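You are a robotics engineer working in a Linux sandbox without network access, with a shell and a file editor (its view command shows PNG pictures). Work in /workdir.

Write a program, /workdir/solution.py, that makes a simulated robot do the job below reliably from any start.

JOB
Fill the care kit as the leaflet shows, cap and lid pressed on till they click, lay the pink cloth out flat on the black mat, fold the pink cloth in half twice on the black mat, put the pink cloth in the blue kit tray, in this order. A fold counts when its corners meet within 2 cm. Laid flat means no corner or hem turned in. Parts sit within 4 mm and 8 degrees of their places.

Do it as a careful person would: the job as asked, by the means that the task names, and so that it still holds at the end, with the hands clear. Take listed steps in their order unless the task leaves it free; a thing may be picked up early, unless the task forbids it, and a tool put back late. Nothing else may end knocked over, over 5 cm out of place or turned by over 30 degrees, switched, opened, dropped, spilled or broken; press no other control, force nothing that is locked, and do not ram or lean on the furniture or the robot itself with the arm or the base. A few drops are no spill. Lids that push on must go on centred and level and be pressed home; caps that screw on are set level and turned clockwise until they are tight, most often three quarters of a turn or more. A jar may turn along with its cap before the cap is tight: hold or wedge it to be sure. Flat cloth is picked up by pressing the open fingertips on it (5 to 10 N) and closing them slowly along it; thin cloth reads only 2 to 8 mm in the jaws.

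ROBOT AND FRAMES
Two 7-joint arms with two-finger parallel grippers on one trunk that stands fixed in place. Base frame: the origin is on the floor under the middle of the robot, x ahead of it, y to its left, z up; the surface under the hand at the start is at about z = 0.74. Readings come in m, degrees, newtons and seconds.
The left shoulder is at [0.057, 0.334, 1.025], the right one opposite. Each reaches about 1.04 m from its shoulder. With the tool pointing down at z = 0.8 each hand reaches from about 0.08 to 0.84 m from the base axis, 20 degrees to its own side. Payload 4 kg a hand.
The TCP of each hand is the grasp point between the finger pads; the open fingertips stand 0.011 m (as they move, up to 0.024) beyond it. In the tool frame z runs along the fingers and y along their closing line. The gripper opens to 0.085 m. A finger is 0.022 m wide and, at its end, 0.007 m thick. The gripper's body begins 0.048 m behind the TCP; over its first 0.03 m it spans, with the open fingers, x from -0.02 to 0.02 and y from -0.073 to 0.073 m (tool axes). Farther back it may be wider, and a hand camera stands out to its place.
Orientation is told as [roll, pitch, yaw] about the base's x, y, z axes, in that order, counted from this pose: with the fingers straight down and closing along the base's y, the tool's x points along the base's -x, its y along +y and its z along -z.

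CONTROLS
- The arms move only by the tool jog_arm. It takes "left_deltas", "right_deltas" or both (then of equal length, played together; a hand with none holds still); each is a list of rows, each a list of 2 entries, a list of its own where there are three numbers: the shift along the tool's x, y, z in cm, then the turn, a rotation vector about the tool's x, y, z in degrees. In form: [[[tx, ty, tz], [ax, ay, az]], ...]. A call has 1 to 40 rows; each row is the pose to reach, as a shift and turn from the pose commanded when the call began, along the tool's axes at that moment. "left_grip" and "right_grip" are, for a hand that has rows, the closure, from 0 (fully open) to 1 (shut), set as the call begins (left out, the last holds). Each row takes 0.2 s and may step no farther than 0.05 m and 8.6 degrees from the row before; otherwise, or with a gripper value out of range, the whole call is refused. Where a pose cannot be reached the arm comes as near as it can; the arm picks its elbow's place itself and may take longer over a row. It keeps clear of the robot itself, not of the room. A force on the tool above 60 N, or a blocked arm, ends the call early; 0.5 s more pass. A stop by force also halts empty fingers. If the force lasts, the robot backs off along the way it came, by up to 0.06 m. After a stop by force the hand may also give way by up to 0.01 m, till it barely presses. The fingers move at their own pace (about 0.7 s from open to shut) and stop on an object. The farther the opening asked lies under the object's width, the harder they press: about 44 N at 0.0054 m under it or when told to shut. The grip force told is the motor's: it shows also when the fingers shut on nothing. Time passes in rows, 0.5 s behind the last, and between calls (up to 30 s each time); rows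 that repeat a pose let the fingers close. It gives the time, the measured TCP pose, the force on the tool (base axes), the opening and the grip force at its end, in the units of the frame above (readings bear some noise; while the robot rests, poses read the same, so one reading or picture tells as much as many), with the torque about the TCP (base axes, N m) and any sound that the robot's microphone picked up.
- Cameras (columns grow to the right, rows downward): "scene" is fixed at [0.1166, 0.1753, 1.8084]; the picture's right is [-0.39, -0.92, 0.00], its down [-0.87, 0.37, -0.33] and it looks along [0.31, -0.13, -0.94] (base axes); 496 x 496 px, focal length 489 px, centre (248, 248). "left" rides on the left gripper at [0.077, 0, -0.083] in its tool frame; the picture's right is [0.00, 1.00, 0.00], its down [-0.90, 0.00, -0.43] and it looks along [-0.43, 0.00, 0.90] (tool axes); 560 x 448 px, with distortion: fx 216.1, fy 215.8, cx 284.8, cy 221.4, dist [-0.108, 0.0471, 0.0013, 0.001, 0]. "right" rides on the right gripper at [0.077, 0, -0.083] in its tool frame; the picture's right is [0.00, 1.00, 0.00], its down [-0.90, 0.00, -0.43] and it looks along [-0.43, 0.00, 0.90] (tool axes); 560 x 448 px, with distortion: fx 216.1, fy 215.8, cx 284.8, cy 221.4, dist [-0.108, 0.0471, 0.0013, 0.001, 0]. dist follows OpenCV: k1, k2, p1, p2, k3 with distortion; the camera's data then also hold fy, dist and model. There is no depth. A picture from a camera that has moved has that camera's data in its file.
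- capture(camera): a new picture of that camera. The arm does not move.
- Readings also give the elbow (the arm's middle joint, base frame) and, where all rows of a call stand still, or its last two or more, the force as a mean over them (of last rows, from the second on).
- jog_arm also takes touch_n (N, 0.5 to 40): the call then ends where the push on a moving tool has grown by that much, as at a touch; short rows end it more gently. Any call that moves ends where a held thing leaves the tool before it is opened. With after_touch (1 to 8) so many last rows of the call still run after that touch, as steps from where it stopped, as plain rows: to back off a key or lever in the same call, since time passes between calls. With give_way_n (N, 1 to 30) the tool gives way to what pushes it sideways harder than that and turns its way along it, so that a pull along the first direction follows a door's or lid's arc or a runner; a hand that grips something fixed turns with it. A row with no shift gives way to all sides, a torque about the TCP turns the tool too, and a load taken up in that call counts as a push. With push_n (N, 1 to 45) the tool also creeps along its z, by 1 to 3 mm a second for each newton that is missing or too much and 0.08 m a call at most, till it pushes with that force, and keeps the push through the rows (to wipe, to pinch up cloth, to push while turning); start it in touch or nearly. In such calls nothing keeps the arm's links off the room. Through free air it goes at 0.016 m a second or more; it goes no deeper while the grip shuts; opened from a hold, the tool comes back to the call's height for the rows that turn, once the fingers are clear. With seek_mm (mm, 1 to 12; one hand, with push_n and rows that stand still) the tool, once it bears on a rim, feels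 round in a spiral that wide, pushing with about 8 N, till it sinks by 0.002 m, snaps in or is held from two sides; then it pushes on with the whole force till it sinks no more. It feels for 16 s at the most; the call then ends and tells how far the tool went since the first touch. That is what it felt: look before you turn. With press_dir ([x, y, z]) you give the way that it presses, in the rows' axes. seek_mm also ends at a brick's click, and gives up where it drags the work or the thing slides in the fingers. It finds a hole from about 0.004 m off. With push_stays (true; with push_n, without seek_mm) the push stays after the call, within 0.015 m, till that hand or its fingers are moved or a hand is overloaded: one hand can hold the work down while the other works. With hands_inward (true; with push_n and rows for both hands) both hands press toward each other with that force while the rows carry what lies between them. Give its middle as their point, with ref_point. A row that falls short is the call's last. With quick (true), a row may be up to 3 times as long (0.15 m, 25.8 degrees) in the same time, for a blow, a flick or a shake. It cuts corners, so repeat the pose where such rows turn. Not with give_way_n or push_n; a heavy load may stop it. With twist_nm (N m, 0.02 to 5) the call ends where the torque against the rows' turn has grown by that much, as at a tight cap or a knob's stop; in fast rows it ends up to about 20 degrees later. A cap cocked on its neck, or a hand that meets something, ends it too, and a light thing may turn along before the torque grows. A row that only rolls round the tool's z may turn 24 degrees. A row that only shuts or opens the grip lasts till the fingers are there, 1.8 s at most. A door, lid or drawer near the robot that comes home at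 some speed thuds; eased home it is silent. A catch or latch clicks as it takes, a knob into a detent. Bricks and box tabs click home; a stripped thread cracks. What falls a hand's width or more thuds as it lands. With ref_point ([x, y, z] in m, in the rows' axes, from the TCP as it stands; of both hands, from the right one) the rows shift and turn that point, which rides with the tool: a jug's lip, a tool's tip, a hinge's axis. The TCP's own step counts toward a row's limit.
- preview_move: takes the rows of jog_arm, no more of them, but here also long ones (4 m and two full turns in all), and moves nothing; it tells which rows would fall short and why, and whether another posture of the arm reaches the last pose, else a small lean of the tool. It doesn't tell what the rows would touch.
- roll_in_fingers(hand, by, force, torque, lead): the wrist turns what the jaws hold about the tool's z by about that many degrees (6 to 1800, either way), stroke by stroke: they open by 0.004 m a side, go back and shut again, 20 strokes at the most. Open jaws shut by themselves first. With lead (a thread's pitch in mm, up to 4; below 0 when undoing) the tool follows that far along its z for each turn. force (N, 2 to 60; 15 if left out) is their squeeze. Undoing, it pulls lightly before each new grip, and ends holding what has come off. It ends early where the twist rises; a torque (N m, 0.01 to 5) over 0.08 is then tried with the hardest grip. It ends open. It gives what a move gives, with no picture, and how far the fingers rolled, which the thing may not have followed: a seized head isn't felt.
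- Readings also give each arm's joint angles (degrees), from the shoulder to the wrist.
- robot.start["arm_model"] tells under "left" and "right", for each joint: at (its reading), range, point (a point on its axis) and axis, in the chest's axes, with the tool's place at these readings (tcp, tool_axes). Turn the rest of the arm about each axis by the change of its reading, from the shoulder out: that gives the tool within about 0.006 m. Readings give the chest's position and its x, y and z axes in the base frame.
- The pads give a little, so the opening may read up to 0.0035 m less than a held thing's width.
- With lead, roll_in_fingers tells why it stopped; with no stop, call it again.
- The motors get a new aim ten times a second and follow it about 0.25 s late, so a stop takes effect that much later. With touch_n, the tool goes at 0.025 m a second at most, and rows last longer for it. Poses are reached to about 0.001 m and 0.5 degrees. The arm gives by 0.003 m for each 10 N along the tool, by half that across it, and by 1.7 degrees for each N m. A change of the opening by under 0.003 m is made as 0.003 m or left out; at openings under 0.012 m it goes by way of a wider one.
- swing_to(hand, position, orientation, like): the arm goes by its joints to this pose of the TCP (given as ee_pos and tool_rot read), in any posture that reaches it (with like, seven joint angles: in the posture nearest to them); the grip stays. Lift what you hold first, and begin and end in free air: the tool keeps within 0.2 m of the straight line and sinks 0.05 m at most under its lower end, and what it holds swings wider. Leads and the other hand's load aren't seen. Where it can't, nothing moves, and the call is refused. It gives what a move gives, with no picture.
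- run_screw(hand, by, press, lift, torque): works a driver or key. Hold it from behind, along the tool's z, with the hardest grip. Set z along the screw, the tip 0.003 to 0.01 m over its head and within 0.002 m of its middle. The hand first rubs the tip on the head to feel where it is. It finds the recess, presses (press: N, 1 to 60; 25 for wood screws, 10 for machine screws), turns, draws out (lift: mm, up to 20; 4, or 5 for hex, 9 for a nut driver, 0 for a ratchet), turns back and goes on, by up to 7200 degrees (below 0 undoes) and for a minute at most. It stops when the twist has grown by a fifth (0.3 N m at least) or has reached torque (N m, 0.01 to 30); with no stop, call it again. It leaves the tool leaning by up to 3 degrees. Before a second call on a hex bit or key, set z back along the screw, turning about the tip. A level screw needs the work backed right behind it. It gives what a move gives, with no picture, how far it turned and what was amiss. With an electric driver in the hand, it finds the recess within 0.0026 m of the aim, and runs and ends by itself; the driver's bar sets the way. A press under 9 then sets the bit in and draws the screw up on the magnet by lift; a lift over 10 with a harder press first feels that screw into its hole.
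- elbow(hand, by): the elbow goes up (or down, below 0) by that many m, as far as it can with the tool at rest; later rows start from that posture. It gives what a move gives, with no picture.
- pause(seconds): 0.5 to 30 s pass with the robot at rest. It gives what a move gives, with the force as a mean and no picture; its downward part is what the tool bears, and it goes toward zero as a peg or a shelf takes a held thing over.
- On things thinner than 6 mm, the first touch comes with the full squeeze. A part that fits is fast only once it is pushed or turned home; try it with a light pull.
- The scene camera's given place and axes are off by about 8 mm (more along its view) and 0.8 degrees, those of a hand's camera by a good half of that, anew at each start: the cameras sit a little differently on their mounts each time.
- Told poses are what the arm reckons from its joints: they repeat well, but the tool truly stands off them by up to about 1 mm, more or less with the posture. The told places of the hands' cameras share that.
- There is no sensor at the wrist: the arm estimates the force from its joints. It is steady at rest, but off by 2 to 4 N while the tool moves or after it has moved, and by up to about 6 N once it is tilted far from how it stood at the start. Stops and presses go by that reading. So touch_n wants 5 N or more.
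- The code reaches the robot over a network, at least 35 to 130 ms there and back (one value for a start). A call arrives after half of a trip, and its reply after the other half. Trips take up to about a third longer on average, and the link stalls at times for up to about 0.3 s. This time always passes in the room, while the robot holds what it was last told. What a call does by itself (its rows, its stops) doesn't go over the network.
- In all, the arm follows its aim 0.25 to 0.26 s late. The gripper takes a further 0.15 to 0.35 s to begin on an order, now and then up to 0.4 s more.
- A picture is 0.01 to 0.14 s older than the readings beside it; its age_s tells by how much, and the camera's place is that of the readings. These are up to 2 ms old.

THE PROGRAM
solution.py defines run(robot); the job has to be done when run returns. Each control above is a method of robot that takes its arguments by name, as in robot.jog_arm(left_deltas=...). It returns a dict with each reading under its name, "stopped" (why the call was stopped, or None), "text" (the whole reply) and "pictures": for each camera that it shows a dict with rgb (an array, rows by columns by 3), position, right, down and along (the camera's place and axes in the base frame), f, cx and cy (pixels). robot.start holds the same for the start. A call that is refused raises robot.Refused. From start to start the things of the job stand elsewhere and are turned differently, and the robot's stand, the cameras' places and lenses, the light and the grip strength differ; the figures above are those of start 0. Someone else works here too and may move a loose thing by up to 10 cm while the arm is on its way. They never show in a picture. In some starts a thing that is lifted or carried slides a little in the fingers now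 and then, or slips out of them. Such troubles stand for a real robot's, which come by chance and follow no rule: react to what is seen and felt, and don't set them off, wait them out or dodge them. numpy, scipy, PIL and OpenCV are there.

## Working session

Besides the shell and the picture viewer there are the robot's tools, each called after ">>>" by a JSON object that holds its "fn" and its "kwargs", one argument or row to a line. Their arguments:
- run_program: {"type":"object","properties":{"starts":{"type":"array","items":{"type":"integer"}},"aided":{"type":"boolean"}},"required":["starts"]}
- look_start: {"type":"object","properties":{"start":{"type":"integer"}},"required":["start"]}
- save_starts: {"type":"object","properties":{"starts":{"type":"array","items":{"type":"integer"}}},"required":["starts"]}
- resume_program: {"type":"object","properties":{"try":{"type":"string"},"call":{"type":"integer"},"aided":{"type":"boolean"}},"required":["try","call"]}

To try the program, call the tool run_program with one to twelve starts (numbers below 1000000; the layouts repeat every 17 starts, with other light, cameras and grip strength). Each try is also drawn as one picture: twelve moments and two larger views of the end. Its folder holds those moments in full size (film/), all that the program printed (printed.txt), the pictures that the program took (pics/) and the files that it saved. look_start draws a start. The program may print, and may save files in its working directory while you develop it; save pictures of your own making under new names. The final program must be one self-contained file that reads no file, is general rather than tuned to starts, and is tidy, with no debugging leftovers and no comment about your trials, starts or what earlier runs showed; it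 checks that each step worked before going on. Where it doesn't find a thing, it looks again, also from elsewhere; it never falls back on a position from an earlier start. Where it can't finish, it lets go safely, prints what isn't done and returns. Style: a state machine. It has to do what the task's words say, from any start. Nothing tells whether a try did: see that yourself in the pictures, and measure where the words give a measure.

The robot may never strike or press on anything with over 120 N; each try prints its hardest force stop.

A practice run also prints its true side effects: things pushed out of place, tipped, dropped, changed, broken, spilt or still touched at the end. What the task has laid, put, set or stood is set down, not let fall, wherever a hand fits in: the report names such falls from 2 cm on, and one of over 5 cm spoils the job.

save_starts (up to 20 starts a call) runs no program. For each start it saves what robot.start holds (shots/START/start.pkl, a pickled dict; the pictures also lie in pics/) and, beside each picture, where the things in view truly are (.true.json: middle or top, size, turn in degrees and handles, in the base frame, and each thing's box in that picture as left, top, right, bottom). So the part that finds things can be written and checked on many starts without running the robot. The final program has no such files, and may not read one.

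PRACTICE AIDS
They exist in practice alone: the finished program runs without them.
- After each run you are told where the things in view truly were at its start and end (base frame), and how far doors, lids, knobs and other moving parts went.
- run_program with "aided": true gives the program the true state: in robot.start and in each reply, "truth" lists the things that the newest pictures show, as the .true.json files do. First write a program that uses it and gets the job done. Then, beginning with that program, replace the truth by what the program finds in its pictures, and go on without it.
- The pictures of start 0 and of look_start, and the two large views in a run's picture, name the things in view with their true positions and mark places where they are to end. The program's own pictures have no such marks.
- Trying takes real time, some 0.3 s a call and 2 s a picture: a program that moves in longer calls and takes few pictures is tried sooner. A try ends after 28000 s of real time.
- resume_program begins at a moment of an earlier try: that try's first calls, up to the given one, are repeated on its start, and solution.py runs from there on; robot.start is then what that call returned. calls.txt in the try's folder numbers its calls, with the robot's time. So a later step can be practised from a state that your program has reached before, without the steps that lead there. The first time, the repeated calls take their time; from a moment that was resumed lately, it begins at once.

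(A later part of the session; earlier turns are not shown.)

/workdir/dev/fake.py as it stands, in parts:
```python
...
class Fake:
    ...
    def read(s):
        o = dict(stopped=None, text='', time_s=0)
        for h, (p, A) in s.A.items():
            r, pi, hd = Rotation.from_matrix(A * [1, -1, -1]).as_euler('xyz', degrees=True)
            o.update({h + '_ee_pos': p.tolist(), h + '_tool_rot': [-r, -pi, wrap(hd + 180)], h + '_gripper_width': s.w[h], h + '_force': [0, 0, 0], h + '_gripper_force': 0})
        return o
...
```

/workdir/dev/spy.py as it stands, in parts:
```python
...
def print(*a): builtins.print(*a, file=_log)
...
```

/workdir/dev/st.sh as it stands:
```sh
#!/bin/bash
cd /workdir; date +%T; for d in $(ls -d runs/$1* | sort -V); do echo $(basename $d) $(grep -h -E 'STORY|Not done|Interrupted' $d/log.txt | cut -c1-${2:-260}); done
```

```bash
cd /workdir; cat src/40_cloth.py; sed -n 1,60p src/50_job.py
```

```text
# ---------------------------------------------------------------------------- the cloth

SIDE = 0.298
GLARE = 200  # from this much red on, the cloth's colour may be washed out
MAT_HALF = np.array([0.195, 0.22])
MAT_OUTLINE = Outline(*rectangle(-MAT_HALF, MAT_HALF, 0.0), np.array([-0.5, 1.0, 0.0]))


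def spot_mat(view):
    """A rough place of the black mat, or None."""
    black = spot_rectangle(view, 'dark', TABLE, 0.06)
    if black is None or abs(max(black[1]) - 2 * MAT_HALF[1]) > 0.04:
        return None
    middle, sides, turn = black
    return Place(at(middle, TABLE), wrap(2 * (turn + 90 * (sides[0] > sides[1]))) / 2)


def is_pink(rgb):
    red, green, blue = np.moveaxis(rgb, -1, 0)
    excess = 0.65 * red + 0.35 * blue - green
    return (excess > np.maximum(12, 0.12 * red)) & (blue > 0.85 * green) & (red > 0.97 * blue) & (green > 0.35 * red)


def pink_or_glaring(rgb):
    return is_pink(rgb) | (rgb[..., 0] > GLARE)


class Room:
    """What the hands must keep clear of at the mat: the filled kit, and all that hides the table behind the mat."""

    STEP = 0.005

    def __init__(self, mat, views, kit):
        self.mat, self.kit = mat, kit
        cells = mat.origin + grid(0.6, self.STEP)
        on_mat = self.margin(cells) > -0.005
        free = (cells[:, 0] < mat.origin[0] + 0.13) | (np.abs(kit.tray.local(cells)[:, :2]) < TRAY_HALF + 0.015).all(1)
        for view in views:
            free |= view.shows(cells) & ((view.colour_at(cells, 'table') > 0.4) | is_pink(view.rgb[view.pixels(cells)])
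                                         | on_mat & (view.colour_at(cells, 'dark') > 0.5))
        self.first, self.gaps = cells[0], distance_transform_edt(~opened(square(~free), 5)) * self.STEP

    def margin(self, points):
        """How far inside the mat's edges the points lie."""
        return (MAT_HALF - np.abs(self.mat.local(points)[..., :2])).min(-1)

    def on_table(self, points, margin):
        """Do the points lie this far inside the table's edges and the tray's side?"""
        x, y, _ = np.moveaxis(self.mat.local(points), -1, 0)
        return np.minimum.reduce([x + 0.225, 0.27 - y, y + 0.225]) > margin

    def in_tray(self, points, margin):
        """Do the points lie this far inside the tray's compartment?"""
        return (np.abs(self.kit.tray.local(points) - COMPARTMENT)[..., :2] < 0.097 - margin).all(-1)

    def gap(self, points):
        """How far the points lie from what stands behind the mat."""
        index = np.rint((points - self.first) / self.STEP).astype(int).clip(0, len(self.gaps) - 1)
        return self.gaps[index[..., 0], index[..., 1]]

    def admits(self, pose, body):
        """Is there room for the hand, given by the points of its body, at pose?"""
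        points = pose.point + body @ pose.axes.T
        return self.gap(points).min() > 0.012 and clearance(points, self.kit.tray, self.kit.standing()) > 0.008

    def touching(self, hand, point, heading, opening=0.0, level=False, most=54):
        """The pose with the fingertips on point that leans least, or None. If level, both touch."""
        body = np.vstack(hand_pieces(opening))
        for pitch, roll in LEANS:
            if math.hypot(pitch, roll) > most:
                return None
            if roll == 0 or not level and pitch % 9 == roll % 9 == 0:
                pose = fingertips_on(point, heading, pitch, roll, opening)
                if reachable(hand, pose) and reachable(hand, pose.shifted(UP * 0.04)) and self.admits(pose, body):
                    return pose


def fingertips_on(point, heading, pitch, roll, opening):
    """The pose in which the fingertips' middle is over point and their lowest edge as high as it."""
    pose = Pose(point, heading, pitch, roll)
    edge = np.abs(pose.axes[2, :2]) @ [0.011, opening / 2 + 0.007]
    return pose.holding([0, 0, tip_length(opening)], point + UP * edge)


def line_through(points):
    """A line's middle and direction, and how far the points stray from it."""
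    middle = points.mean(0)
    along = np.linalg.svd(points - middle, full_matrices=False)[2][0]
    along *= np.sign(along @ (points[-1] - points[0]))
    return middle, along, np.abs((points - middle) @ np.cross(UP, along)).max()


def crossing(point, along, other, other_along):
    return point + along * np.linalg.lstsq(np.array([along, -other_along]).T, other - point, rcond=None)[0][0]


def hem_shift(view, points, outward):
    """How far outward the cloth's edge lies from the points where it was, or None if it is not near them."""
    redness = np.maximum(view.rgb[..., 0] - np.minimum(view.rgb[..., 1], 160), 0)
    offsets, strength = view.edges(redness, points, np.tile(-outward, (len(points), 1)), 0.012)
    return -np.median(offsets[strength > 0.3]) if (strength > 0.3).mean() > 0.5 else None


@dataclass(frozen=True, eq=False)
class Tip:
    """A point where the cloth's outline turns. flaw is near 0 where it looks like a true, flat corner."""
    index: int
    point: np.ndarray
    ahead: np.ndarray  # the outline's direction from here, counterclockwise
    behind: np.ndarray  # and clockwise
    angle: float
    flaw: float

    @property
    def inward(self):
        return unit(self.ahead + self.behind)

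    @property
    def inside(self):
        """Where a fingertip just fits on it."""
        return self.point + 0.016 * self.inward


class Shape:
    """The cloth as seen from above. Its outline has a point each mm, counterclockwise."""

    def __init__(self, outline):
        self.outline = outline
        moments = cv2.moments((outline[:, :2] * 1000).astype(np.float32))
        self.area = moments['m00'] / 1e6
        self.middle = at(np.array([moments['m10'], moments['m01']]) / moments['m00'] / 1000, outline[0, 2])
        behind, ahead = (np.roll(outline, shift, 0) - outline for shift in (14, -14))
        angles = np.degrees(np.arctan2(np.cross(ahead, behind)[:, 2], (ahead * behind).sum(1))) % 360
        self.tips = [self.tip(k) for k in np.flatnonzero(angles < 140)
                     if angles[k] == angles.take(k + np.arange(-12, 13), mode='wrap').min()]

    def stretch(self, index, first, last):
        """The outline's points from first to last mm beyond index."""
        return self.outline.take(index + np.arange(first, last, np.sign(last)), 0, mode='wrap')

    def tip(self, index):
        (middle, ahead, stray), (other, behind, other_stray) = (
            line_through(self.stretch(index, 5 * way, 30 * way)) for way in (1, -1))
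        angle = (bearing(behind) - bearing(ahead)) % 360
        apex = crossing(middle, ahead, other, behind)
        blunt = norm(self.stretch(index, -6, 7) - apex).min()
        bowed = max(line_through(self.stretch(index, 5 * way, 70 * way))[2] for way in (1, -1))
        flaw = (abs(angle - 90) / 10 + max(0, blunt - 0.0015) / 0.001 + max(0, stray - 0.0006, other_stray - 0.0006) / 0.0007
                + min(1.0, max(0, bowed - 0.002) / 0.003))
        return Tip(index, apex if blunt < 0.005 else self.outline[index], ahead, behind, angle, flaw)

    def edge(self, tip, way, distance):
        """The outline at this distance from the tip, counterclockwise (way 1) or clockwise (-1):
        its point, its direction away from the tip, and how far it strays from a straight line on the way."""
        mm = round(distance * 1000)
        point, along, _ = line_through(self.stretch(tip.index, (mm - 16) * way, (mm + 17) * way))
        return point, along, line_through(self.stretch(tip.index, 5 * way, (mm + 17) * way))[2]

    def corners(self):
        """Where the lines of its four sides meet: near right, far right, far left, near left."""
        middle, _, turn = cv2.minAreaRect(self.outline[:, :2].astype(np.float32))
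        offsets, sides = self.outline - at(middle, self.middle[2]), []
        for outward in (towards(wrap(4 * turn) / 4 + a) for a in (180, -90, 0, 90)):
            along = offsets @ np.cross(UP, outward)
            side = self.outline[(offsets @ outward > 0) & (np.abs(along) < 0.75 * along.max())]
            x, y, *point = cv2.fitLine(side[:, :2].astype(np.float32) * 1000, cv2.DIST_HUBER, 0, 0.01, 0.01).ravel()
            sides.append((at(point, self.middle[2] * 1000) / 1000, at((x, y), 0)))
        return np.array([crossing(*sides[k], *sides[(k + 1) % 4]) for k in range(4)])

    @cached_property
    def whole(self):
        """The place of the whole square whose sides follow most of the outline."""
        def flush(values):
            low, high = values.min() + SIDE / 2, values.max() - SIDE / 2
            middles = (low, high) if low - high > 0.012 else [(low + high) / 2]
            return max((np.exp(-((np.abs(values - middle) - SIDE / 2) / 0.005) ** 2).sum(), middle) for middle in middles)

        def fit(turn):
            (one, x), (other, y) = (flush(values) for values in (self.outline @ spin(turn)).T[:2])
            return one + other, Place(spin(turn) @ [x, y, self.middle[2]], turn)

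        return max(map(fit, np.arange(-45, 45, 0.5)), key=lambda option: option[0])[1]

    def shortfalls(self):
        """Points round the whole square, and the way from the outline to each."""
        rim = self.whole.world([point for point in grid(SIDE / 2, SIDE / 4) if np.abs(point).max() > 0.4 * SIDE])
        return rim, rim - self.outline[norm(rim[:, None] - self.outline).argmin(1)]

    @cached_property
    def worst(self):
        """The point of the whole square that the outline falls shortest of, and the way to it."""
        return max(zip(*self.shortfalls()), key=lambda pair: norm(pair[1]))

    @property
    def lack(self):
        return norm(self.worst[1])

    def is_flat(self, slack):
        return self.area > 0.955 * SIDE ** 2 and self.lack < slack

    def lies_in(self, view):
        """Does the view show the cloth's edges where they were?"""
        inward = np.cross(UP, unit(np.roll(self.outline, -5, 0) - np.roll(self.outline, 5, 0)))
        inside, outside = self.outline + 0.008 * inward, self.outline - 0.008 * inward
        fits = pink_or_glaring(view.rgb[view.pixels(inside)]) & ~is_pink(view.rgb[view.pixels(outside)])
        shown = view.shows(inside) & view.shows(outside)
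        return fits[shown].sum() > 0.7 * shown.sum()

    def is_rectangle(self, width, length):
        """Is this the shape of layers of that size whose edges lie on each other?"""
        sides = sorted(cv2.minAreaRect(self.outline[:, :2].astype(np.float32))[1])
        return np.abs(np.subtract(sides, (width, length))).max() < 0.018 and self.area > 0.84 * width * length

    def dragged(self, start, ends, points):
        """Where the points get to and how far the cloth turns, as it trails behind start going to each of the ends."""
        arm, axis, shifts = norm(start - self.middle), unit(start - self.middle), ends - start
        off = np.arctan2(np.cross(axis, shifts)[:, 2], shifts @ axis)
        turns = off - 2 * np.arctan(np.tan(off / 2) * np.exp(-norm(shifts) / (arm + self.area / 6 / arm)))
        spins = Rotation.from_rotvec(turns[:, None] * UP).as_matrix()
        return ends[:, None] + np.einsum('kij,pj->kpi', spins, points - start), np.degrees(turns)

    def hem(self, outward, point):
        """The outline's outermost point on the line through point, as a finger's width meets it."""
        beside = np.abs((self.outline - point) @ np.cross(UP, outward))
        return point + outward * ((self.outline[beside < beside.min() + 0.01] - point) @ outward).max()

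    def share_beyond(self, a, b):
        """The share of the area that lies to the right of the line from a to b."""
        right = np.cross(UP, unit(a - b))
        cut = self.outline - np.minimum((self.outline - a) @ right, 0)[:, None] * right
        return cv2.contourArea(cut[:, :2].astype(np.float32)) / self.area


def cloth_shape(view, middle, room, z=TABLE):
    """The shape of the cloth round middle, or None, and whether all of it is in view."""
    cells = at(middle, z) + grid(0.34, 0.001)
    image = square(np.stack([view.sample(view.rgb[..., k], cells) for k in range(3)], -1))
    red, shown = image[..., 0], square(view.shows(cells))
    glaring = (red > GLARE) & square((room.margin(cells) > 0) & (room.gap(cells) > 0.01) | room.in_tray(cells, 0.004))
    mask = largest(opened(shown & (is_pink(cv2.GaussianBlur(image, (0, 0), 1)) | glaring), 7)).astype(np.uint8)
    if mask.sum() < 3000:
        return None, False
    # The edge lies where the red is halfway between the cloth's and the ground's.
    inside, near = (grow(mask, np.ones((7, 7))) > 0 for grow in (cv2.erode, cv2.dilate))
    high, low = (cv2.GaussianBlur(red * zone, (0, 0), 4) / (cv2.GaussianBlur(np.float32(zone), (0, 0), 4) + 1e-9)
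                 for zone in (inside, ~near))
    mask = inside | near & np.where(high > low + 25, red > (high + low) / 2, mask > 0)
    contour = max(cv2.findContours(mask.astype(np.uint8), cv2.RETR_EXTERNAL, cv2.CHAIN_APPROX_NONE)[0], key=len)[:, 0]
    outline = gaussian_filter1d(square(cells)[contour[:, 1], contour[:, 0]], 1.0, axis=0, mode='wrap')
    outline = outline[::int(np.sign(cv2.contourArea(outline[:, :2].astype(np.float32), True)))]
    outline = np.vstack([outline, outline[:1]])
    run = np.r_[0, np.cumsum(norm(np.diff(outline, axis=0)))]
    outline = np.stack([np.interp(np.arange(0, run[-1], 0.001), run, column) for column in outline.T], -1)
    return Shape(outline), bool(np.pad(shown[1:-1, 1:-1], 1)[near].all())


# ---------------------------------------------------------------------------- the state machines

REST = {'left': Pose(np.array([0.5, 0.35, 1.05]), 0, 20), 'right': Pose(np.array([0.4, -0.4, 1.05]), 20, 20)}
OVER_PARTS = TABLE + 0.11  # nothing of the kit stands this high


def lookout(hand, point, height, heading=0.0, pitch=0.0):
    """The pose that has the hand's camera straight above point."""
    return reaching(hand, Pose(point, heading, pitch).holding(CAMERA_ON_TOOL, at(point, TABLE + height)), CAMERA_ON_TOOL)


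class Machine:
    """Each state is a method that does one step and returns the next state, or None at the end."""

    def __init__(self, hands):
        self.hands = hands
        self.tries = {}

    def run(self):
        state = self.begin
        while state:
            try:
                state = state()
            except (Interrupted, self.hands.robot.Refused) as reason:
                print('Interrupted:', reason)
                self.count('recover', 12)
                state = self.recover

    def count(self, what, most):
        """Counts a try at something and gives up when there have been too many."""
        self.tries[what] = self.tries.get(what, 0) + 1
        if self.tries[what] > most:
            raise GiveUp(f'it took too many tries to {what}')
        return self.tries[what]

    def look_from(self, hand, pose, opening=None):
        now = self.hands.pose[hand]
        self.hands.move(**{hand: [now.at_least(min(pose.point[2], OVER_PARTS + 0.03)), pose]}, opening=opening)
        return self.hands.look(hand)


KIT_ORDER = ('tin', 'blower', 'mist', 'lid', 'cap', 'brush', 'swab', 'dropper')  # the leaflet's steps
CLOSURES = {'lid': ('tin', 0.024), 'cap': ('mist', 0.066)}  # what it closes, and how high it sits on that
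FINGER_ROOM = 0.016


class Held(NamedTuple):
    name: str
    pose: Pose  # the hand's, where it took the part
    hanging: float  # how far the part's foot hangs under the grasp point


class KitJob(Machine):
    """Fills the kit with the right hand."""

    def __init__(self, hands):
        super().__init__(hands)
        self.tray = None
```

```bash
cd /workdir; diff dev/src_ctx16a/61_clothjob.py src/61_clothjob.py; diff dev/src_ctx16a/60_clothmoves.py src/60_clothmoves.py; dev/st.sh 094 400; dev/st.sh 093 400
```

```text
60a61,62
>         if self.folds == 1 and shape.is_rectangle(SIDE / 2, SIDE - 0.03) and self.tries.get('stretch the strip', 0) < 4:
>             return self.stretch
69c71
<         if self.stalled >= 7:
---
>         if self.stalled >= 10:
73,75c75,77
<         if self.stalled in (2, 5) and shape.lack < 0.05:
<             return self.iron
<         return self.centre if self.stalled in (3, 6) else self.smooth
---
>         if self.stalled % 3 == 2:
>             return self.unroll if shape.lack > 0.04 else self.iron
>         return self.centre if self.stalled in (4, 7) else self.smooth
148,149c150,156
<         point, gap = max(zip(*self.shape.shortfalls()), key=lambda pair: norm(pair[1]))
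<         return self.brush_out(point, norm(gap), self.centre)
---
>         return self.brush_out(self.shape.worst[0], self.shape.lack, self.centre)
> 
>     def unroll(self):
>         """The fingertips pin a flap that is turned under to the mat, and draw the cloth back from over it."""
>         point, gap = self.shape.worst
>         start = point - gap - 0.011 * unit(gap)
>         return self.drag([(0, start, start - min(1.1 * norm(gap), 0.08) * unit(gap))], self.centre)
229a237,244
>     def stretch(self):
>         """Draws the strip's ends outward in turn, so that a ridge which was left in it lies down."""
>         near_right, far_right, far_left, near_left = self.shape.corners()
>         ends = [(near_right + far_right) / 2, (near_left + far_left) / 2]
>         end, other = ends if self.count('stretch the strip', 4) % 2 else ends[::-1]
>         outward = unit(end - other)
>         return self.drag([(0, end - 0.016 * outward, end + min(0.025, self.room.margin(end) - 0.02) * outward)], self.inspect)
> 
234c249
<         self.count('put the cloth in the tray', 6)
---
>         tries = self.count('put the cloth in the tray', 6)
236d250
<         self.kit.find_tray()
238c252
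<         tray, along = self.kit.tray, unit(far_right - near_right)
---
>         along = unit(far_right - near_right)
241,243c255,263
<         entered = self.room.in_tray(fold, 0.02)
<         hold = self.best_hold('right', fold, inward, FOLD) or Hold(tips_at(at(fold, TABLE), bearing(along)), inward, FOLD)
<         holds = {'right': replace(hold, level=TABLE + 0.001 + 0.003 * entered)}
---
>         entered = self.room.in_tray(fold, 0.022)
>         if entered:
>             hold = Hold(tips_at(at(fold, TABLE), bearing(along)), inward, FLAP)
>         else:
>             self.kit.find_tray()
>             hold = self.best_hold('right', fold, inward, FLAP)
>         if hold is None:
>             raise GiveUp('there is no room for the fingers at the fold')
>         tray = self.kit.tray
245c265
<         if not self.approach(holds) or not self.gather(self.land(holds)):
---
>         if not self.approach({'right': hold}) or not self.pinch_flap(hold, max(0.007 - 0.002 * tries, 0.001) + 0.004 * entered):
256c276,280
<         return self.finish if self.room.in_tray(shape.outline, -0.004).all() else self.stow
---
>         if not self.room.in_tray(shape.outline, -0.004).all():
>             return self.stow
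>         if not shape.is_rectangle(SIDE / 2, SIDE / 2):
>             raise GiveUp('the cloth came out of its folds in the tray')
>         return self.finish
14c14,15
< FOLD = Grip(0.036, 0.014, 1.5, 0.5)  # turns a folded edge up against the inner finger, which pins the layers
---
> FLAP = Grip(0.036, 0.018, 0.0, 0.5)  # astride a fold that stands up
> ONE_LAYER = 0.00215  # a ridge of one layer reads less than this in the jaws
147a149,155
>     def pinch_flap(self, hold, height):
>         """Shuts the hovering right hand on a fold, with the fingertips at this height. Tells whether it holds it."""
>         self.hands.move(right=hold.closed_to(FLAP.opening, TABLE + 0.02), step=0.012)
>         for opening in (FLAP.opening, 0.027, 0.018, 0.012, 0.0):
>             self.hands.bear_down({'right': [hold.closed_to(max(opening, 0.004), TABLE + height)] * 3}, opening)
>         return self.holding('right')
> 
173a182,185
>         if self.hands.opening('right') < ONE_LAYER:  # lifting the ridge's other end raises a lower layer that has sunk
>             self.hands.move(left=self.hands.pose['left'].shifted(UP * 0.025), step=0.012)
>             for opening in (0.026, 0.018, 0.0):
>                 self.hands.bear_down({'right': [hold.closed_to(opening, hold.level + 0.002)] * 4}, opening)
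183c195
<         return all(self.hands.opening(hand) > 0.001 for hand in hands)
---
>         return all(0.001 < self.hands.opening(hand) < 0.016 for hand in hands)
207c219
<         return is_pink(view.rgb[view.pixels(points)]).mean() > 0.6
---
>         return pink_or_glaring(view.rgb[view.pixels(points)]).mean() > 0.6
13:54:37
094_start119 Not done: CAP STORY 23 D 38 D 57 D S 80 S 81 S 82 S 82 U 67 S 75 C 74 U 63 S C 75 U
094_start121 Interrupted: stopped in row 10 (right hand): the held thing left the tool; the commanded pose is now the measured one Not done: there is no room for the fingers at the fold STORY 32 D 75 S 89 S 89 S 95 S 96 S 95 I 97 Q 98 P2.0/2.0 J2.0/2.4 49 T-B[-1,-2][-2,-2] h0 h-1 P2.0/3.6 R4.8 J2.0/2.8 23 all3 [2,1][1,0][1,-2] F0.0 J0.0 23 all3 [2,1][0,0][0,-1] F1.3 24 all8 [2,2][1,0][1,-6]
094_start122 STORY 31 D 30 D 62 S 91 S 96 S 96 C 96 I 97 P2.5/2.5 J2.5/2.5 49 T-B[-1,-2][1,-1] h-1 h-5 h-1 P2.0/3.5 R2.7 J2.0/2.7 24 all8 [2,1][3,-7][1,-1] F4.0 J2.0 24 all9 [0,1][3,-7][-1,-5]
094_start123 STORY 28 D 35 D 62 S 86 S 85 S 95 S 95 S 96 I 98
094_start127 Interrupted: stopped in row 7 (right hand): the force on the tool passed its limit at 61 N (the readings are from after the stop); the commanded pose is now the measured one Interrupted: stopped in row 10 (left hand): the force on the tool passed its limit at 60 N (the readings are from after the stop); the commanded pose is now the measured one Interrupted: the hand fell short Interrupted: stopped in row 4 (right hand): the force on the tool passed its limit at 60 N (the readings are from after the stop); the commanded pose is now the measured one STORY 26 D 69 S 88 S 92 S 97 S 96 S 95 I 99 C 97 C 99 P2.2/2.2 J2.2/2.2 50 T-B[-3,-2][1,0] h0 h-4 h1 P7.0/4.1 R4.8 15 all28 [-2,16][7,26][1,17] REJECTED
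094_start128 STORY 33 D 63 S 71 S 90 S 96 S I 98 C 97 Q 98 C 96 Q 99 P2.4/2.4 J2.4/2.4 49 T-B[-1,2][5,6] h-1 h-2 h0 P1.9/4.3 R3.6 J1.9/3.2 25 all34 [-9,-1][19,-21][-1,2] F2.9 J2.9 24 all10 [-7,-2][3,-3][-3,0]
094_start130 Not done: the cloth came out of its folds in the tray STORY 27 D 75 S S 89 S 94 S 95 S 95 I 95 S 95 S 95 I 98 P2.0/2.4 J2.0/2.4 49 T-B[-3,-9][19,-7] h0 h0 P1.5/0.3 J37.6/38.4 46 T-B[0,-4][31,-17] h-3 h-0 P2.0/3.6 R2.7 J2.0/2.4 25 all29 [12,11][13,-18][9,4] F1.5 J1.5 26 all29 [11,5][12,-20][0,-22]
094_start133 STORY 34 D 71 S 98 C 98
094_start139 Not done: CAP STORY 31 D 69 S 93 S 95 S 95 S 96 I 96 S 96 C 96 I 96 S 97 C 97 I 97 S 98 P2.1/2.3 J2.1/2.3 FLIP
094_start140 STORY 28 D 62 S 71 S 76 S 68 S 85 S 98 C 98 C 96
094_start144 Not done: the cloth came out of its folds in the tray STORY 26 D 71 S 95 S 96 S 97 C 97 P2.0/2.0 J2.0/2.0 49 T-B[-1,-6][2,-2] h-2 h-5 h-4 h-3 h-2 h-1 P2.0/2.3 R2.0 DROPPED J38.3/37.6 43 T-B[1,-6][-7,22] X 46 T-B[1,-6][-3,-7] h-2 h-2 h-2 h-2 h-1 h-1 P4.0/2.3 R2.3 DROPPED J37.6/38.0 42 T-B[3,0][-1,16] X 46 T-B[3,31][-1,16] h-2 h-1 P2.3/2.3 R3.3 J2.6/3.3 24 all98 [-71,-62][-72,-31][-94,-28] MOVED J36.0 24 all98 [-71,-62][-72,-31][-94,-28] F2.0 J2.0 26 a
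094_start145 Not done: CAP STORY 33 D 62 S 67 S S 95 S 93 C S C 89 U 81 S
13:54:37
093_start110 STORY s110:29/w30.0[[3,2],[1,2],[4,-27]] 25 F5:28/w2.0[[3,1],[0,-5],[3,-27]] deep4:28/w2.0[[3,1],[0,-5],[3,-27]] deep8:29/w2.0[[3,1],[0,-5],[3,-28]] drag76:24/w2.0[[3,-1],[-5,-17],[-1,-24]] J2.0 free:24/w30.0[[3,-1],[-6,-17],[-1,-24]] 26 F5:24/w26.4[[3,-1],[-7,-19],[-1,-24]]
```

```bash
cd /workdir; ls runs | sed 's/_start.*//' | sort | uniq -c | tail -22 | tr '\n' ' '; echo; grep -h -c . /dev/null; for r in 091 092; do dev/st.sh $r 420 | cut -c1-430; done
```

```text
      4 073       8 074      10 075       1 076       1 077       1 078      12 079      12 080      12 081      12 082      12 083      12 084       1 085       1 086       1 087       1 088       1 089       1 090      12 091      12 092       1 093      12 094 
0
13:56:23
091_start68 Interrupted: the hand fell short STORY sur k k k k k k k k 22 D 49 D 57 D 64 S 66 S 78 S 83 S 86 S 89 S 92 S S S 97 P2.0/2.0 J2.0/2.0 50 T-B[21,13][-8,13] h1 h-0 P5.5/1.5 J37.6/37.6 42 T-B[27,19][1,16] REJECTED
091_start71 Interrupted: the fingers are empty STORY sur rec sur k k k k k k k k 31 D 46 D 66 S 72 S 91 S 97 S 96 S 98 S 98 S 97 I 98 P2.0/2.0 J2.0/2.0 49 T-B[-1,6][4,17] h-0 h-2 h0 P0.0/3.2 J38.3/38.0 45 T-B[1,6][12,14] REJECTED
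091_start72 STORY sur k k k k k k k k 28 D 51 D 59 S 77 S 80 S 95 S 98 S 95 S 95 I 98 C 99 P2.3/2.1 J2.3/2.1 49 T-B[1,-1][1,1] h-1 h-5 h0 P6.3/2.3 J38.0/38.0 43 T-B[4,5][6,5] REJECTED
091_start76 STORY sur k k k k k k k k 27 D 42 D 70 S 79 S 94 S 96 S 97 I 99 P1.9/2.3 J1.9/2.3 50 T-B[-2,0][4,6] h-2 h-3 h0 P2.3/4.2 R3.4 J1.9/3.0 24 all21 [3,2][3,-19][2,1] F1.5 J1.5 26 all24 [2,1][0,-20][-7,-21]
091_start77 STORY sur k k k k k k k k 34 D 34 D 53 D 70 S 78 S 93 S 95 S 95 S 95 I S 96 S 97 I 98 C 96 C 96 I 98 P2.0/2.0 J2.0/2.0 50 T-B[-1,-2][-4,-4] h-2 h-4 h-0 P7.5/3.6 R4.8 J2.3/3.6 25 all24 [-24,4][-9,-6][-9,5] F4.4 J4.4 25 all14 [-14,-2][-9,-6][-1,-2]
091_start82 Gave up, as CAP. Not done: lay the cloth flat; fold it in half; fold it in half again; put it in the tray STORY sur k k k k k k k k 34 D 44 D 50 D 53 D 64 S 79 S 77 S 77 S 77 C 79 S 81 S 81 S 81 S 81 D 89 S 95 S 95 S 93 S C 96 S 97 S 97 S 94 I 97 C 94 S
091_start84 STORY sur k k k k k k k k 28 D 46 D 63 S 98 C 100 P2.3/1.9 J2.3/1.9 50 T-B[-1,-1][-1,2] h-2 h-2 h-0 P1.1/2.3 J37.6/38.0 44 T-B[6,-3][3,5] REJECTED
091_start85 STORY sur k k k k k k k k 23 D 51 D 56 D 62 S 55 D 59 S 81 S 91 S 93 S 94 S 98 P2.3/2.3 J2.3/2.3 49 T-B[-2,3][-2,-2] h-2 h-6 h-5 h-0 P8.4/3.2 R3.5 J2.3/4.3 25 all18 [2,1][9,-10][0,6] F3.5 J3.2 25 all11 [3,1][8,-5][0,2]
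091_start88 STORY sur k k k k k k k k 31 D 48 D 70 S 85 S 92 S 97 S 97 S 94 I 97 C 95 S 97 C 98 P2.3/2.0 J2.3/2.0 49 T-B[-2,-1][6,6] h-0 h-3 h-0 P2.3/2.9 R2.3 J2.0/2.3 25 all25 [-4,3][-8,-22][-2,1] F3.6 J3.6 25 all10 [-2,-1][-2,-10][-1,-2]
091_start93 STORY sur k k k k k k k k 26 D 40 D 54 D 79 S 93 S 96 C 95 S 98 P2.4/2.4 J2.4/2.4 49 T-B[-2,-1][3,2] h-1 h-6 h-3 h0 P2.0/1.5 J38.4/38.4 41 T-B[0,3][5,2] REJECTED
091_start94 Gave up, as CAP. Not done: lay the cloth flat; fold it in half; fold it in half again; put it in the tray STORY sur k k k k k k k k 33 D 35 D 52 D 65 S 77 S 78 S 79 S 80 S 80 S 81 C 82 S 83 S 82 S 83 S 83 S 83 C 83 S 83 S 83 S 83 S 84 P2.6/2.9 J2.6/2.6 91 S 92 S 92 S 92 C 91 S
091_start99 STORY sur k k k k k k k k 34 D 41 D 49 D 62 S 59 S 66 S S 92 S 87 S C 98 P2.4/2.1 J2.4/2.1 49 T-B[19,7][-4,5] h0 h-0 P1.8/3.5 R2.8 J1.8/2.8 24 all32 [-14,1][-24,-18][-2,5] F1.8 J0.0 22 all29 [-13,1][-23,-18][-4,2] F2.1 J1.0 25 all52 [-5,0][-13,-27][37,-21]
13:56:23
092_start102 STORY 22 D 48 D 68 S 84 S 87 S 91 S 92 S 94 S 96 S 96 C 98 Q 98 P2.4/2.4 J2.4/2.4 50 T-B[-2,-2][2,1] h-1 h-1 h-0 P6.4/4.0 R5.2 J2.4/5.6 25 all13 [5,3][4,-10][4,2] P2.0 J2.0 25 all17 [4,2][1,-15][0,-10]
092_start103 STORY 29 D 77 S 90 S 91 S 96 S 98 P2.4/2.4 J2.4/2.4 50 T-B[-3,-6][2,-11] h-2 h0 P9.2/3.2 R2.0 DROPPED J38.4/37.7 42 T-B[0,-4][9,-15] REJECTED
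092_start104 Not done: it took too many tries to put the cloth in the tray STORY 32 D 76 S 90 S 90 S 96 S 97 S 96 I 98 C 98 P2.2/1.9 J2.2/1.9 50 T-B[-2,-4][0,-2] h-0 h-0 P7.0/4.1 R3.3 J1.9/3.7 25 all6 [2,1][2,-5][2,-2] P0.0 J0.0 24 all6 [2,1][2,-5][1,-5] P1.5 J0.0 24 all6 [2,0][2,-5][1,-6] P0.0 J0.0 24 all5 [2,0][2,-5][1,-5] P1.1 J0.0 24 all5 [2,0][2,-5][1,-5] P0.7 J0.7 24 all6 [1,0][2,-5][1,-6] P1.1 J0.0 24 all7 [1,0][2,-5][1
092_start105 Interrupted: the hand fell short Not done: the tray is nowhere to be seen STORY 31 D 69 S 93 S 96 S 95 I 95 C 95 S 97 I 96 C 96 P2.4/2.4 J2.4/2.4 FLIP 91 S S 92 S C 91 S 90 S 90 C P2.0/2.0 J2.0/2.0 FLIP 95 S 98 S 98 I 99 P2.4/2.0 J2.4/2.0 50 T-B[-1,3][7,18] h1 h-1 P2.0/3.1 R4.4 J2.0/4.8 25 all11 [-2,4][2,-6][-5,1] P1.7 J1.7 25 all14 [-4,2][1,-6][-12,-7]
092_start106 Interrupted: the hand fell short Interrupted: the hand fell short Not done: CAP STORY 28 D 50 D 65 S 84 S 86 S 85 S 91 S 93 C 93 S 95 S 94 C 93 D 92 S 87 S 91 S 92 S 93 94 S 94 S 94 C 94 D 93 S 93 S 92 S 93 C 94 S 95 S 94 S 94 C 94 94 S 95 C
092_start107 STORY 29 D 75 S 88 S 88 S 94 S 96 S 96 P2.0/2.4 J2.0/2.4 49 T-B[-2,-5][2,-9] h-0 h0 P6.5/3.1 R4.1 J1.7/4.8 25 all9 [-7,1][1,-4][-6,-1] P2.0 J2.0 25 all10 [-6,1][-1,-8][-7,-7]
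092_start110 STORY 26 D 71 S 95 S 97 S 97 S 97 I 98 P2.4/2.4 J2.4/2.4 50 T-B[-3,-3][4,1] h-1 h-1 P9.2/3.6 R2.8 J1.6/2.8 25 all29 [3,2][4,-27][1,2] P2.0 J2.0 26 all25 [4,-1][1,-25][-10,-20]
092_start111 Not done: the tray is nowhere to be seen STORY 33 D 64 S 68 S 65 S 97 S 98 S 97 I 100 P2.3/2.3 J2.3/2.3 50 T-B[-2,2][10,3] h-2 h-4 h-0 P4.7/2.7 R2.3 J1.6/2.7 26 all26 [-13,7][10,-5][-6,11] P1.6 J1.6 25 all34 [-8,-2][4,-11][-8,-10]
092_start113 STORY 27 D 74 S 90 S 87 S 95 S 95 S 97 Q 99 P2.1/2.3 J2.1/2.3 50 T-B[-3,1][-1,-4] h0 h-0 P8.4/3.2 R2.3 J4.0/2.3 25 all18 [-4,-1][6,-16][-5,-4] P2.1 J2.1 26 all22 [-2,-2][3,-19][-10,-20]
092_start115 Not done: the tray is nowhere to be seen STORY 30 D 62 S 70 S 75 S S 91 S 97 C 98 P2.4/2.4 J2.4/2.4 49 T-B[-1,1][-2,1] h-1 h-3 h-0 P1.9/3.5 R4.9 J1.9/5.1 25 all6 [4,3][2,-3][4,-1] P0.8 J0.8 24 all5 [4,2][2,-3][3,-2] P1.1 J1.1 26 all36 [7,2][2,-1][1,-25]
092_start116 Not done: it took too many tries to fold the cloth again STORY 34 D 72 S 96 S S 94 I 95 C 95 S 99 C 99 P2.3/2.3 J2.3/2.3 49 T-B[-2,-1][3,-3] MOVED J47.3 49 T-B[-2,-1][3,-3] MOVED J47.3 49 T-B[-2,-1][3,-3] MOVED J47.3 49 T-B[-2,-1][3,-3] MOVED J47.3 49 T-B[-2,-1][3,-3] MOVED J47.3 49 T-B[-2,-1][3,-3]
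092_start118 STORY 28 D 69 S S 95 S S 95 I 98 P2.4/2.4 J2.4/2.4 50 T-B[-3,-8][19,-10] MOVED J47.2 50 T-B[-3,-8][19,-10] MOVED J47.2 50 T-B[-3,-8][19,-10] h0 h-1 P8.8/2.4 R3.6 DROPPED J39.2/38.4 43 T-B[3,2][25,-28] REJECTED
```

```bash
cd /workdir; cat > /tmp/strip.py <<'E'
import glob,re,sys
for d in sorted(glob.glob('runs/09[124]_*')+glob.glob('runs/08[234]_*')):
    try: L=open(d+'/log.txt').read().split('\n')
    except: continue
    out=[]
    for i,l in enumerate(L):
        if 'NOTE T-B' in l:
            r=[x for x in L[i:i+8] if 'is_rectangle' in x]; c=[x for x in L[i:i+10] if 'corners' in x and 'sides' in x]
            out.append(l.split()[-1]+' '+(r[0].split('is_rectangle')[1] if r else '')+(c[0].split('corners')[1] if c else '')); break
    st=[l for l in L if l.startswith('STORY')]
    al=re.findall(r'all\d+|DROPPED|REJECTED|R\d\.\d',st[0]) if st else ''
    if out: print(d[5:], re.sub(r"np.True_|True|np.False_|False|'| ",'',out[0]), ' '.join(al[:4]))
E
python3 /tmp/strip.py
```

```text
082_start34 T-B[-4,-3][2,1](,[150,302],0.99) all22 all14
082_start35 T-B[-3,1][0,0](,[152,298],0.97) all17 all18
082_start36 T-B[-1,1][3,1](,[149,300],0.98) all22 all21
082_start37 T-B[-2,5][1,11](,[155,303],0.99) all31 REJECTED
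082_start39 T-B[-2,-3][2,-1](,[153,299],0.98) all21 all21
082_start40 T-B[-1,3][0,0](,[149,299],0.98) all22 all23
082_start42 T-B[-2,1][8,12](,[152,299],0.99) all16 all18
082_start44 T-B[-1,2][1,2](,[150,300],0.98) all16 all18
082_start45 T-B[-1,2][-2,0](,[152,300],0.99) all23 all19
082_start47 T-B[-1,5][-2,3](,[151,303],1.0) all87 REJECTED
082_start49 T-B[-1,6][-3,4](,[156,304],1.0) all37 all32
083_start35 T-B[-2,0][0,-6](,[150,299],0.98) R3.1 all13 all11
083_start36 T-B[-2,0][2,1](,[152,298],0.97) R3.3 all19 all16
083_start37 T-B[-1,3][7,15](,[153,301],1.0) R2.9 all36 all23
083_start39 T-B[0,4][-2,4](,[152,300],0.98) R2.9 all29 all33
083_start40 T-B[-3,-3][14,-6](,[151,300],0.97) R4.4 all19 all18
083_start42 T-B[-2,-4][9,9](,[152,300],0.98) R2.7 all21 all19
083_start44 T-B[-2,-4][13,-4](,[152,301],0.98) R2.3 REJECTED R4.9 all43
083_start47 T-B[-2,4][-4,2](,[152,301],0.99) R2.8 all30 all42
083_start49 T-B[-1,4][-2,3](,[155,304],1.0) R3.7 all13
083_start50 T-B[-1,-4][0,0](,[150,300],0.99) R3.2 all15 all13
083_start51 T-B[-3,-2][2,3](,[153,304],1.0) R2.5 R2.5 REJECTED R2.8
084_start52 T-B[-2,1][-2,-4](,[150,299],0.99)(sides,[148,293,148,299],diag,[331,331]) R3.3 all19 all17
084_start53 T-B[-1,-2][0,-2](,[150,299],0.98)(sides,[148,293,148,298],diag,[330,331]) R2.0 all165 REJECTED
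084_start57 T-B[-3,1][0,-5](,[151,299],0.98)(sides,[146,292,149,298],diag,[328,331]) R3.3 all19 all17
084_start58 T-B[-3,1][-1,-5](,[151,299],0.98)(sides,[147,292,148,297],diag,[329,330]) R4.8 all17 all12
084_start61 T-B[-3,3][1,-1](,[152,299],0.99)(sides,[147,294,149,298],diag,[329,334]) R2.6 all18 all19
084_start63 T-B[-4,3][1,-3](,[152,298],0.98)(sides,[148,290,147,298],diag,[328,330]) R3.2 all16 all18
084_start64 T-B[-1,8][-2,6](,[152,303],0.99)(sides,[146,290,150,304],diag,[333,331]) R2.7 all20 all22
084_start66 T-B[-1,-3][-3,-4](,[152,302],1.0)(sides,[149,295,149,301],diag,[335,332]) R2.7 all15 all16
084_start67 T-B[-1,-6][1,-4](,[151,302],0.99)(sides,[148,296,149,299],diag,[332,333]) R4.1 all13 all13
091_start68 T-B[21,13][-8,13](,[154,312],1.01)(sides,[147,294,150,314],diag,[334,342]) REJECTED
091_start71 T-B[-1,6][4,17](,[151,303],0.99)(sides,[148,292,148,302],diag,[334,330]) REJECTED
091_start72 T-B[1,-1][1,1](,[152,299],0.99)(sides,[148,292,149,297],diag,[330,330]) REJECTED
091_start76 T-B[-2,0][4,6](,[153,302],0.99)(sides,[150,293,148,299],diag,[332,330]) R3.4 all21 all24
091_start77 T-B[-1,-2][-4,-4](,[152,303],0.99)(sides,[150,292,147,298],diag,[331,330]) R4.8 all24 all14
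091_start84 T-B[-1,-1][-1,2](,[152,300],1.0)(sides,[150,293,150,300],diag,[332,333]) REJECTED
091_start85 T-B[-2,3][-2,-2](,[151,299],0.98)(sides,[148,293,148,297],diag,[329,332]) R3.5 all18 all11
091_start88 T-B[-2,-1][6,6](,[152,300],0.99)(sides,[150,292,148,298],diag,[332,329]) R2.3 all25 all10
091_start93 T-B[-2,-1][3,2](,[152,301],0.99)(sides,[150,290,147,300],diag,[331,329]) REJECTED
091_start99 T-B[19,7][-4,5](,[151,304],0.99)(sides,[148,293,148,302],diag,[328,336]) R2.8 all32 all29 all52
092_start102 T-B[-2,-2][2,1](,[151,303],0.99)(sides,[149,293,148,299],diag,[333,330]) R5.2 all13 all17
092_start103 T-B[-3,-6][2,-11](,[153,304],1.0)(sides,[149,292,149,305],diag,[334,333]) R2.0 DROPPED REJECTED
092_start104 T-B[-2,-4][0,-2](,[151,302],0.99)(sides,[149,292,149,300],diag,[331,331]) R3.3 all6 all6 all6
092_start105 T-B[-1,3][7,18](,[151,303],0.99)(sides,[148,294,148,302],diag,[334,331]) R4.4 all11 all14
092_start107 T-B[-2,-5][2,-9](,[152,304],0.99)(sides,[149,290,146,302],diag,[331,331]) R4.1 all9 all10
092_start110 T-B[-3,-3][4,1](,[150,302],0.99)(sides,[148,294,147,302],diag,[335,330]) R2.8 all29 all25
092_start111 T-B[-2,2][10,3](,[153,302],1.0)(sides,[150,295,150,301],diag,[334,333]) R2.3 all26 all34
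092_start113 T-B[-3,1][-1,-4](,[151,300],1.0)(sides,[148,293,149,301],diag,[332,332]) R2.3 all18 all22
092_start115 T-B[-1,1][-2,1](,[150,299],0.99)(sides,[150,294,147,297],diag,[333,328]) R4.9 all6 all5 all36
092_start116 T-B[-2,-1][3,-3](,[151,300],0.99)(sides,[149,295,149,298],diag,[331,332]) 
092_start118 T-B[-3,-8][19,-10](,[152,307],0.99)(sides,[148,292,150,303],diag,[331,334]) R3.6 DROPPED REJECTED
094_start121 T-B[-1,-2][-2,-2](,[150,299],0.98)(sides,[146,293,148,297],diag,[331,329]) R4.8 all3 all3 all8
094_start122 T-B[-1,-2][1,-1](,[150,301],0.99)(sides,[150,293,146,299],diag,[333,329]) R2.7 all8 all9
094_start127 T-B[-3,-2][1,0](,[152,301],0.99)(sides,[148,293,148,300],diag,[333,331]) R4.8 all28 REJECTED
094_start128 T-B[-1,2][5,6](,[150,302],0.98)(sides,[147,294,146,298],diag,[331,329]) R3.6 all34 all10
094_start130 T-B[-3,-9][19,-7](,[151,306],0.99)(sides,[147,290,149,309],diag,[337,330]) R2.7 all29 all29
094_start144 T-B[-1,-6][2,-2](,[151,303],0.99)(sides,[147,293,147,302],diag,[332,331]) R2.0 DROPPED R2.3 DROPPED
```

```bash
cd /workdir; cat > /tmp/sq.py <<'E'
import glob,re,sys
rows=[]
for d in sorted(glob.glob('runs/09[124]_*')+glob.glob('runs/08[34]_*')):
    try: L=open(d+'/log.txt').read().split('\n')
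    except: continue
    st=[l for l in L if l.startswith('STORY')]
    for i,l in enumerate(L):
        if 'NOTE all' in l:
            r=[x for x in L[i:i+8] if 'is_rectangle' in x]; c=[x for x in L[i:i+10] if 'corners' in x and 'sides' in x]
            R=re.findall(r'R(\d\.\d)',st[0]); al=re.findall(r'all(\d+)',st[0]); P=re.findall(r'P(\d\.\d)/(\d\.\d) R',st[0]); J=re.findall(r'R\d\.\d J(\d\.\d)/(\d\.\d)',st[0]); P1=re.findall(r'P(\d\.\d)/(\d\.\d) J',st[0])
            rows.append((int(l.split('all')[1]), d[5:], L[i+1].split()[-1] if 'NOTE' in L[i+1] else '', re.sub(r"np.True_|True|np.False_|False|'| ",'',(r[0].split('is_rectangle')[1] if r else '')+(c[0].split('corners')[1] if c else '')), 'R',R[-1:], 'P',P[-1:],'J',J[-1:], 'one', P1[:1], 'end', al[-1])); break
for r in sorted(rows): print(re.sub(r"['()]",'',' '.join(map(str,r))))
E
python3 /tmp/sq.py
```

```text
3 094_start121 [2,1][1,0][1,-2] ,[149,150],0.98sides,[138,143,150,150],diag,[208,203] R [4.8] P [2.0, 3.6] J [2.0, 2.8] one [2.0, 2.0] end 8
6 092_start104 [2,1][2,-5][2,-2] ,[154,155],1.05 R [3.3] P [7.0, 4.1] J [1.9, 3.7] one [2.2, 1.9] end 7
6 092_start115 [4,3][2,-3][4,-1] ,[151,153],1.03 R [4.9] P [1.9, 3.5] J [1.9, 5.1] one [2.4, 2.4] end 36
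8 094_start122 [2,1][3,-7][1,-1] ,[149,154],1.02sides,[145,150,150,150],diag,[214,206] R [2.7] P [2.0, 3.5] J [2.0, 2.7] one [2.5, 2.5] end 9
9 092_start107 [-7,1][1,-4][-6,-1] ,[153,154],1.04 R [4.1] P [6.5, 3.1] J [1.7, 4.8] one [2.0, 2.4] end 10
11 092_start105 [-2,4][2,-6][-5,1] ,[152,154],1.02 R [4.4] P [2.0, 3.1] J [2.0, 4.8] one [2.4, 2.4] end 14
13 083_start35 [-8,1][3,-5][-4,0] ,[152,156],1.05 R [3.1] P [2.0, 3.1] J [2.0, 3.1] one [2.5, 2.5] end 11
13 083_start49 [-9,1][2,-4][-11,-2] ,[155,159],1.07 R [3.7] P [1.5, 3.0] J [1.9, 4.1] one [2.2, 2.2] end 13
13 084_start67 [-9,6][-5,-5][-6,1] ,[151,151],1.03 R [4.1] P [1.5, 3.2] J [1.5, 4.8] one [2.0, 2.4] end 13
13 092_start102 [5,3][4,-10][4,2] ,[151,153],1.03 R [5.2] P [6.4, 4.0] J [2.4, 5.6] one [2.4, 2.4] end 17
15 083_start50 [-9,1][-5,-13][-8,-2] ,[152,152],1.02 R [3.2] P [2.0, 3.6] J [2.0, 3.2] one [2.0, 2.0] end 13
15 084_start66 [6,10][14,-3][10,9] ,[151,158],1.05 R [2.7] P [3.2, 3.2] J [2.0, 3.5] one [2.5, 2.5] end 16
16 084_start63 [-3,0][12,-6][2,2] ,[153,156],1.02 R [3.2] P [2.7, 3.2] J [2.0, 4.0] one [2.4, 2.4] end 18
17 084_start58 [-15,2][0,-5][-11,3] ,[155,161],1.07 R [4.8] P [1.5, 3.6] J [1.5, 5.2] one [2.0, 2.0] end 12
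18 084_start61 [-7,-5][-10,-15][-9,-1] ,[151,152],1.01 R [2.6] P [2.0, 4.0] J [2.0, 4.0] one [2.0, 2.0] end 19
18 091_start85 [2,1][9,-10][0,6] ,[152,153],1.03 R [3.5] P [8.4, 3.2] J [2.3, 4.3] one [2.3, 2.3] end 11
18 092_start113 [-4,-1][6,-16][-5,-4] ,[150,158],1.06 R [2.3] P [8.4, 3.2] J [4.0, 2.3] one [2.1, 2.3] end 22
19 083_start36 [-11,-2][3,-7][-16,-9] ,[155,164],1.08 R [3.3] P [1.9, 4.4] J [1.9, 3.7] one [2.2, 2.2] end 16
19 083_start40 [-11,3][8,-1][-9,2] ,[155,156],1.05 R [4.4] P [1.5, 3.2] J [2.0, 4.4] one [2.0, 2.0] end 18
19 084_start52 [-8,4][8,-4][-10,2] ,[154,155],1.04 R [3.3] P [7.6, 4.3] J [2.3, 4.0] one [2.0, 2.3] end 17
19 084_start57 [-2,6][16,1][2,8] ,[152,153],1.03 R [3.3] P [7.3, 3.3] J [2.0, 3.5] one [2.4, 2.0] end 17
20 084_start64 [0,0][0,-20][-2,-7] ,[150,156],1.02 R [2.7] P [2.0, 3.2] J [2.0, 2.5] one [2.5, 2.5] end 22
21 083_start42 [5,4][3,-17][2,-4] ,[150,158],1.05 R [2.7] P [2.0, 3.1] J [2.0, 2.7] one [2.0, 2.4] end 19
21 091_start76 [3,2][3,-19][2,1] ,[148,154],1.0 R [3.4] P [2.3, 4.2] J [1.9, 3.0] one [1.9, 2.3] end 24
24 091_start77 [-24,4][-9,-6][-9,5] ,[150,155],1.03 R [4.8] P [7.5, 3.6] J [2.3, 3.6] one [2.0, 2.0] end 14
25 091_start88 [-4,3][-8,-22][-2,1] ,[153,155],1.05 R [2.3] P [2.3, 2.9] J [2.0, 2.3] one [2.3, 2.0] end 10
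26 092_start111 [-13,7][10,-5][-6,11] ,[155,156],1.09 R [2.3] P [4.7, 2.7] J [1.6, 2.7] one [2.3, 2.3] end 34
28 094_start127 [-2,16][7,26][1,17] ,[109,171],0.62 R [4.8] P [7.0, 4.1] J [] one [2.2, 2.2] end 28
29 083_start39 [-5,-1][-14,-25][-21,-20] ,[154,165],1.08 R [2.9] P [1.9, 2.9] J [1.9, 2.9] one [2.6, 1.9] end 33
29 092_start110 [3,2][4,-27][1,2] ,[148,157],1.03 R [2.8] P [9.2, 3.6] J [1.6, 2.8] one [2.4, 2.4] end 25
29 094_start130 [12,11][13,-18][9,4] ,[158,159],1.04sides,[132,147,162,162],diag,[218,207] R [2.7] P [2.0, 3.6] J [2.0, 2.4] one [2.0, 2.4] end 29
30 083_start47 [-9,-4][-9,-24][-23,-19] ,[160,162],1.08 R [2.8] P [1.9, 3.7] J [1.9, 2.8] one [1.9, 1.9] end 42
32 091_start99 [-14,1][-24,-18][-2,5] ,[152,158],1.02 R [2.8] P [1.8, 3.5] J [1.8, 2.8] one [2.4, 2.1] end 52
34 094_start128 [-9,-1][19,-21][-1,2] ,[152,155],1.03sides,[137,149,159,152],diag,[214,207] R [3.6] P [1.9, 4.3] J [1.9, 3.2] one [2.4, 2.4] end 10
36 083_start37 [-2,1][18,-28][-11,-7] ,[157,158],1.07 R [2.9] P [4.8, 3.3] J [2.0, 2.9] one [2.4, 2.4] end 23
43 083_start44 [-34,-4][9,-1][-13,2] ,[168,168],1.13 R [4.9] P [5.3, 3.4] J [2.7, 5.3] one [1.9, 2.3] end 43
55 083_start51 [-5,4][-14,-33][-33,-43] ,[165,180],1.17 R [2.8] P [1.9, 3.1] J [1.9, 2.8] one [1.9, 1.9] end 55
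98 094_start144 [-71,-62][-72,-31][-94,-28] ,[160,162],1.01sides,[139,152,155,141],diag,[205,209] R [3.3] P [2.3, 2.3] J [2.6, 3.3] one [2.0, 2.0] end 106
165 084_start53 [64,-13][-85,-59][-94,-61] ,[177,205],1.23 R [2.0] P [1.7, 2.9] J [1.7, 2.0] one [2.0, 2.3] end 165
```

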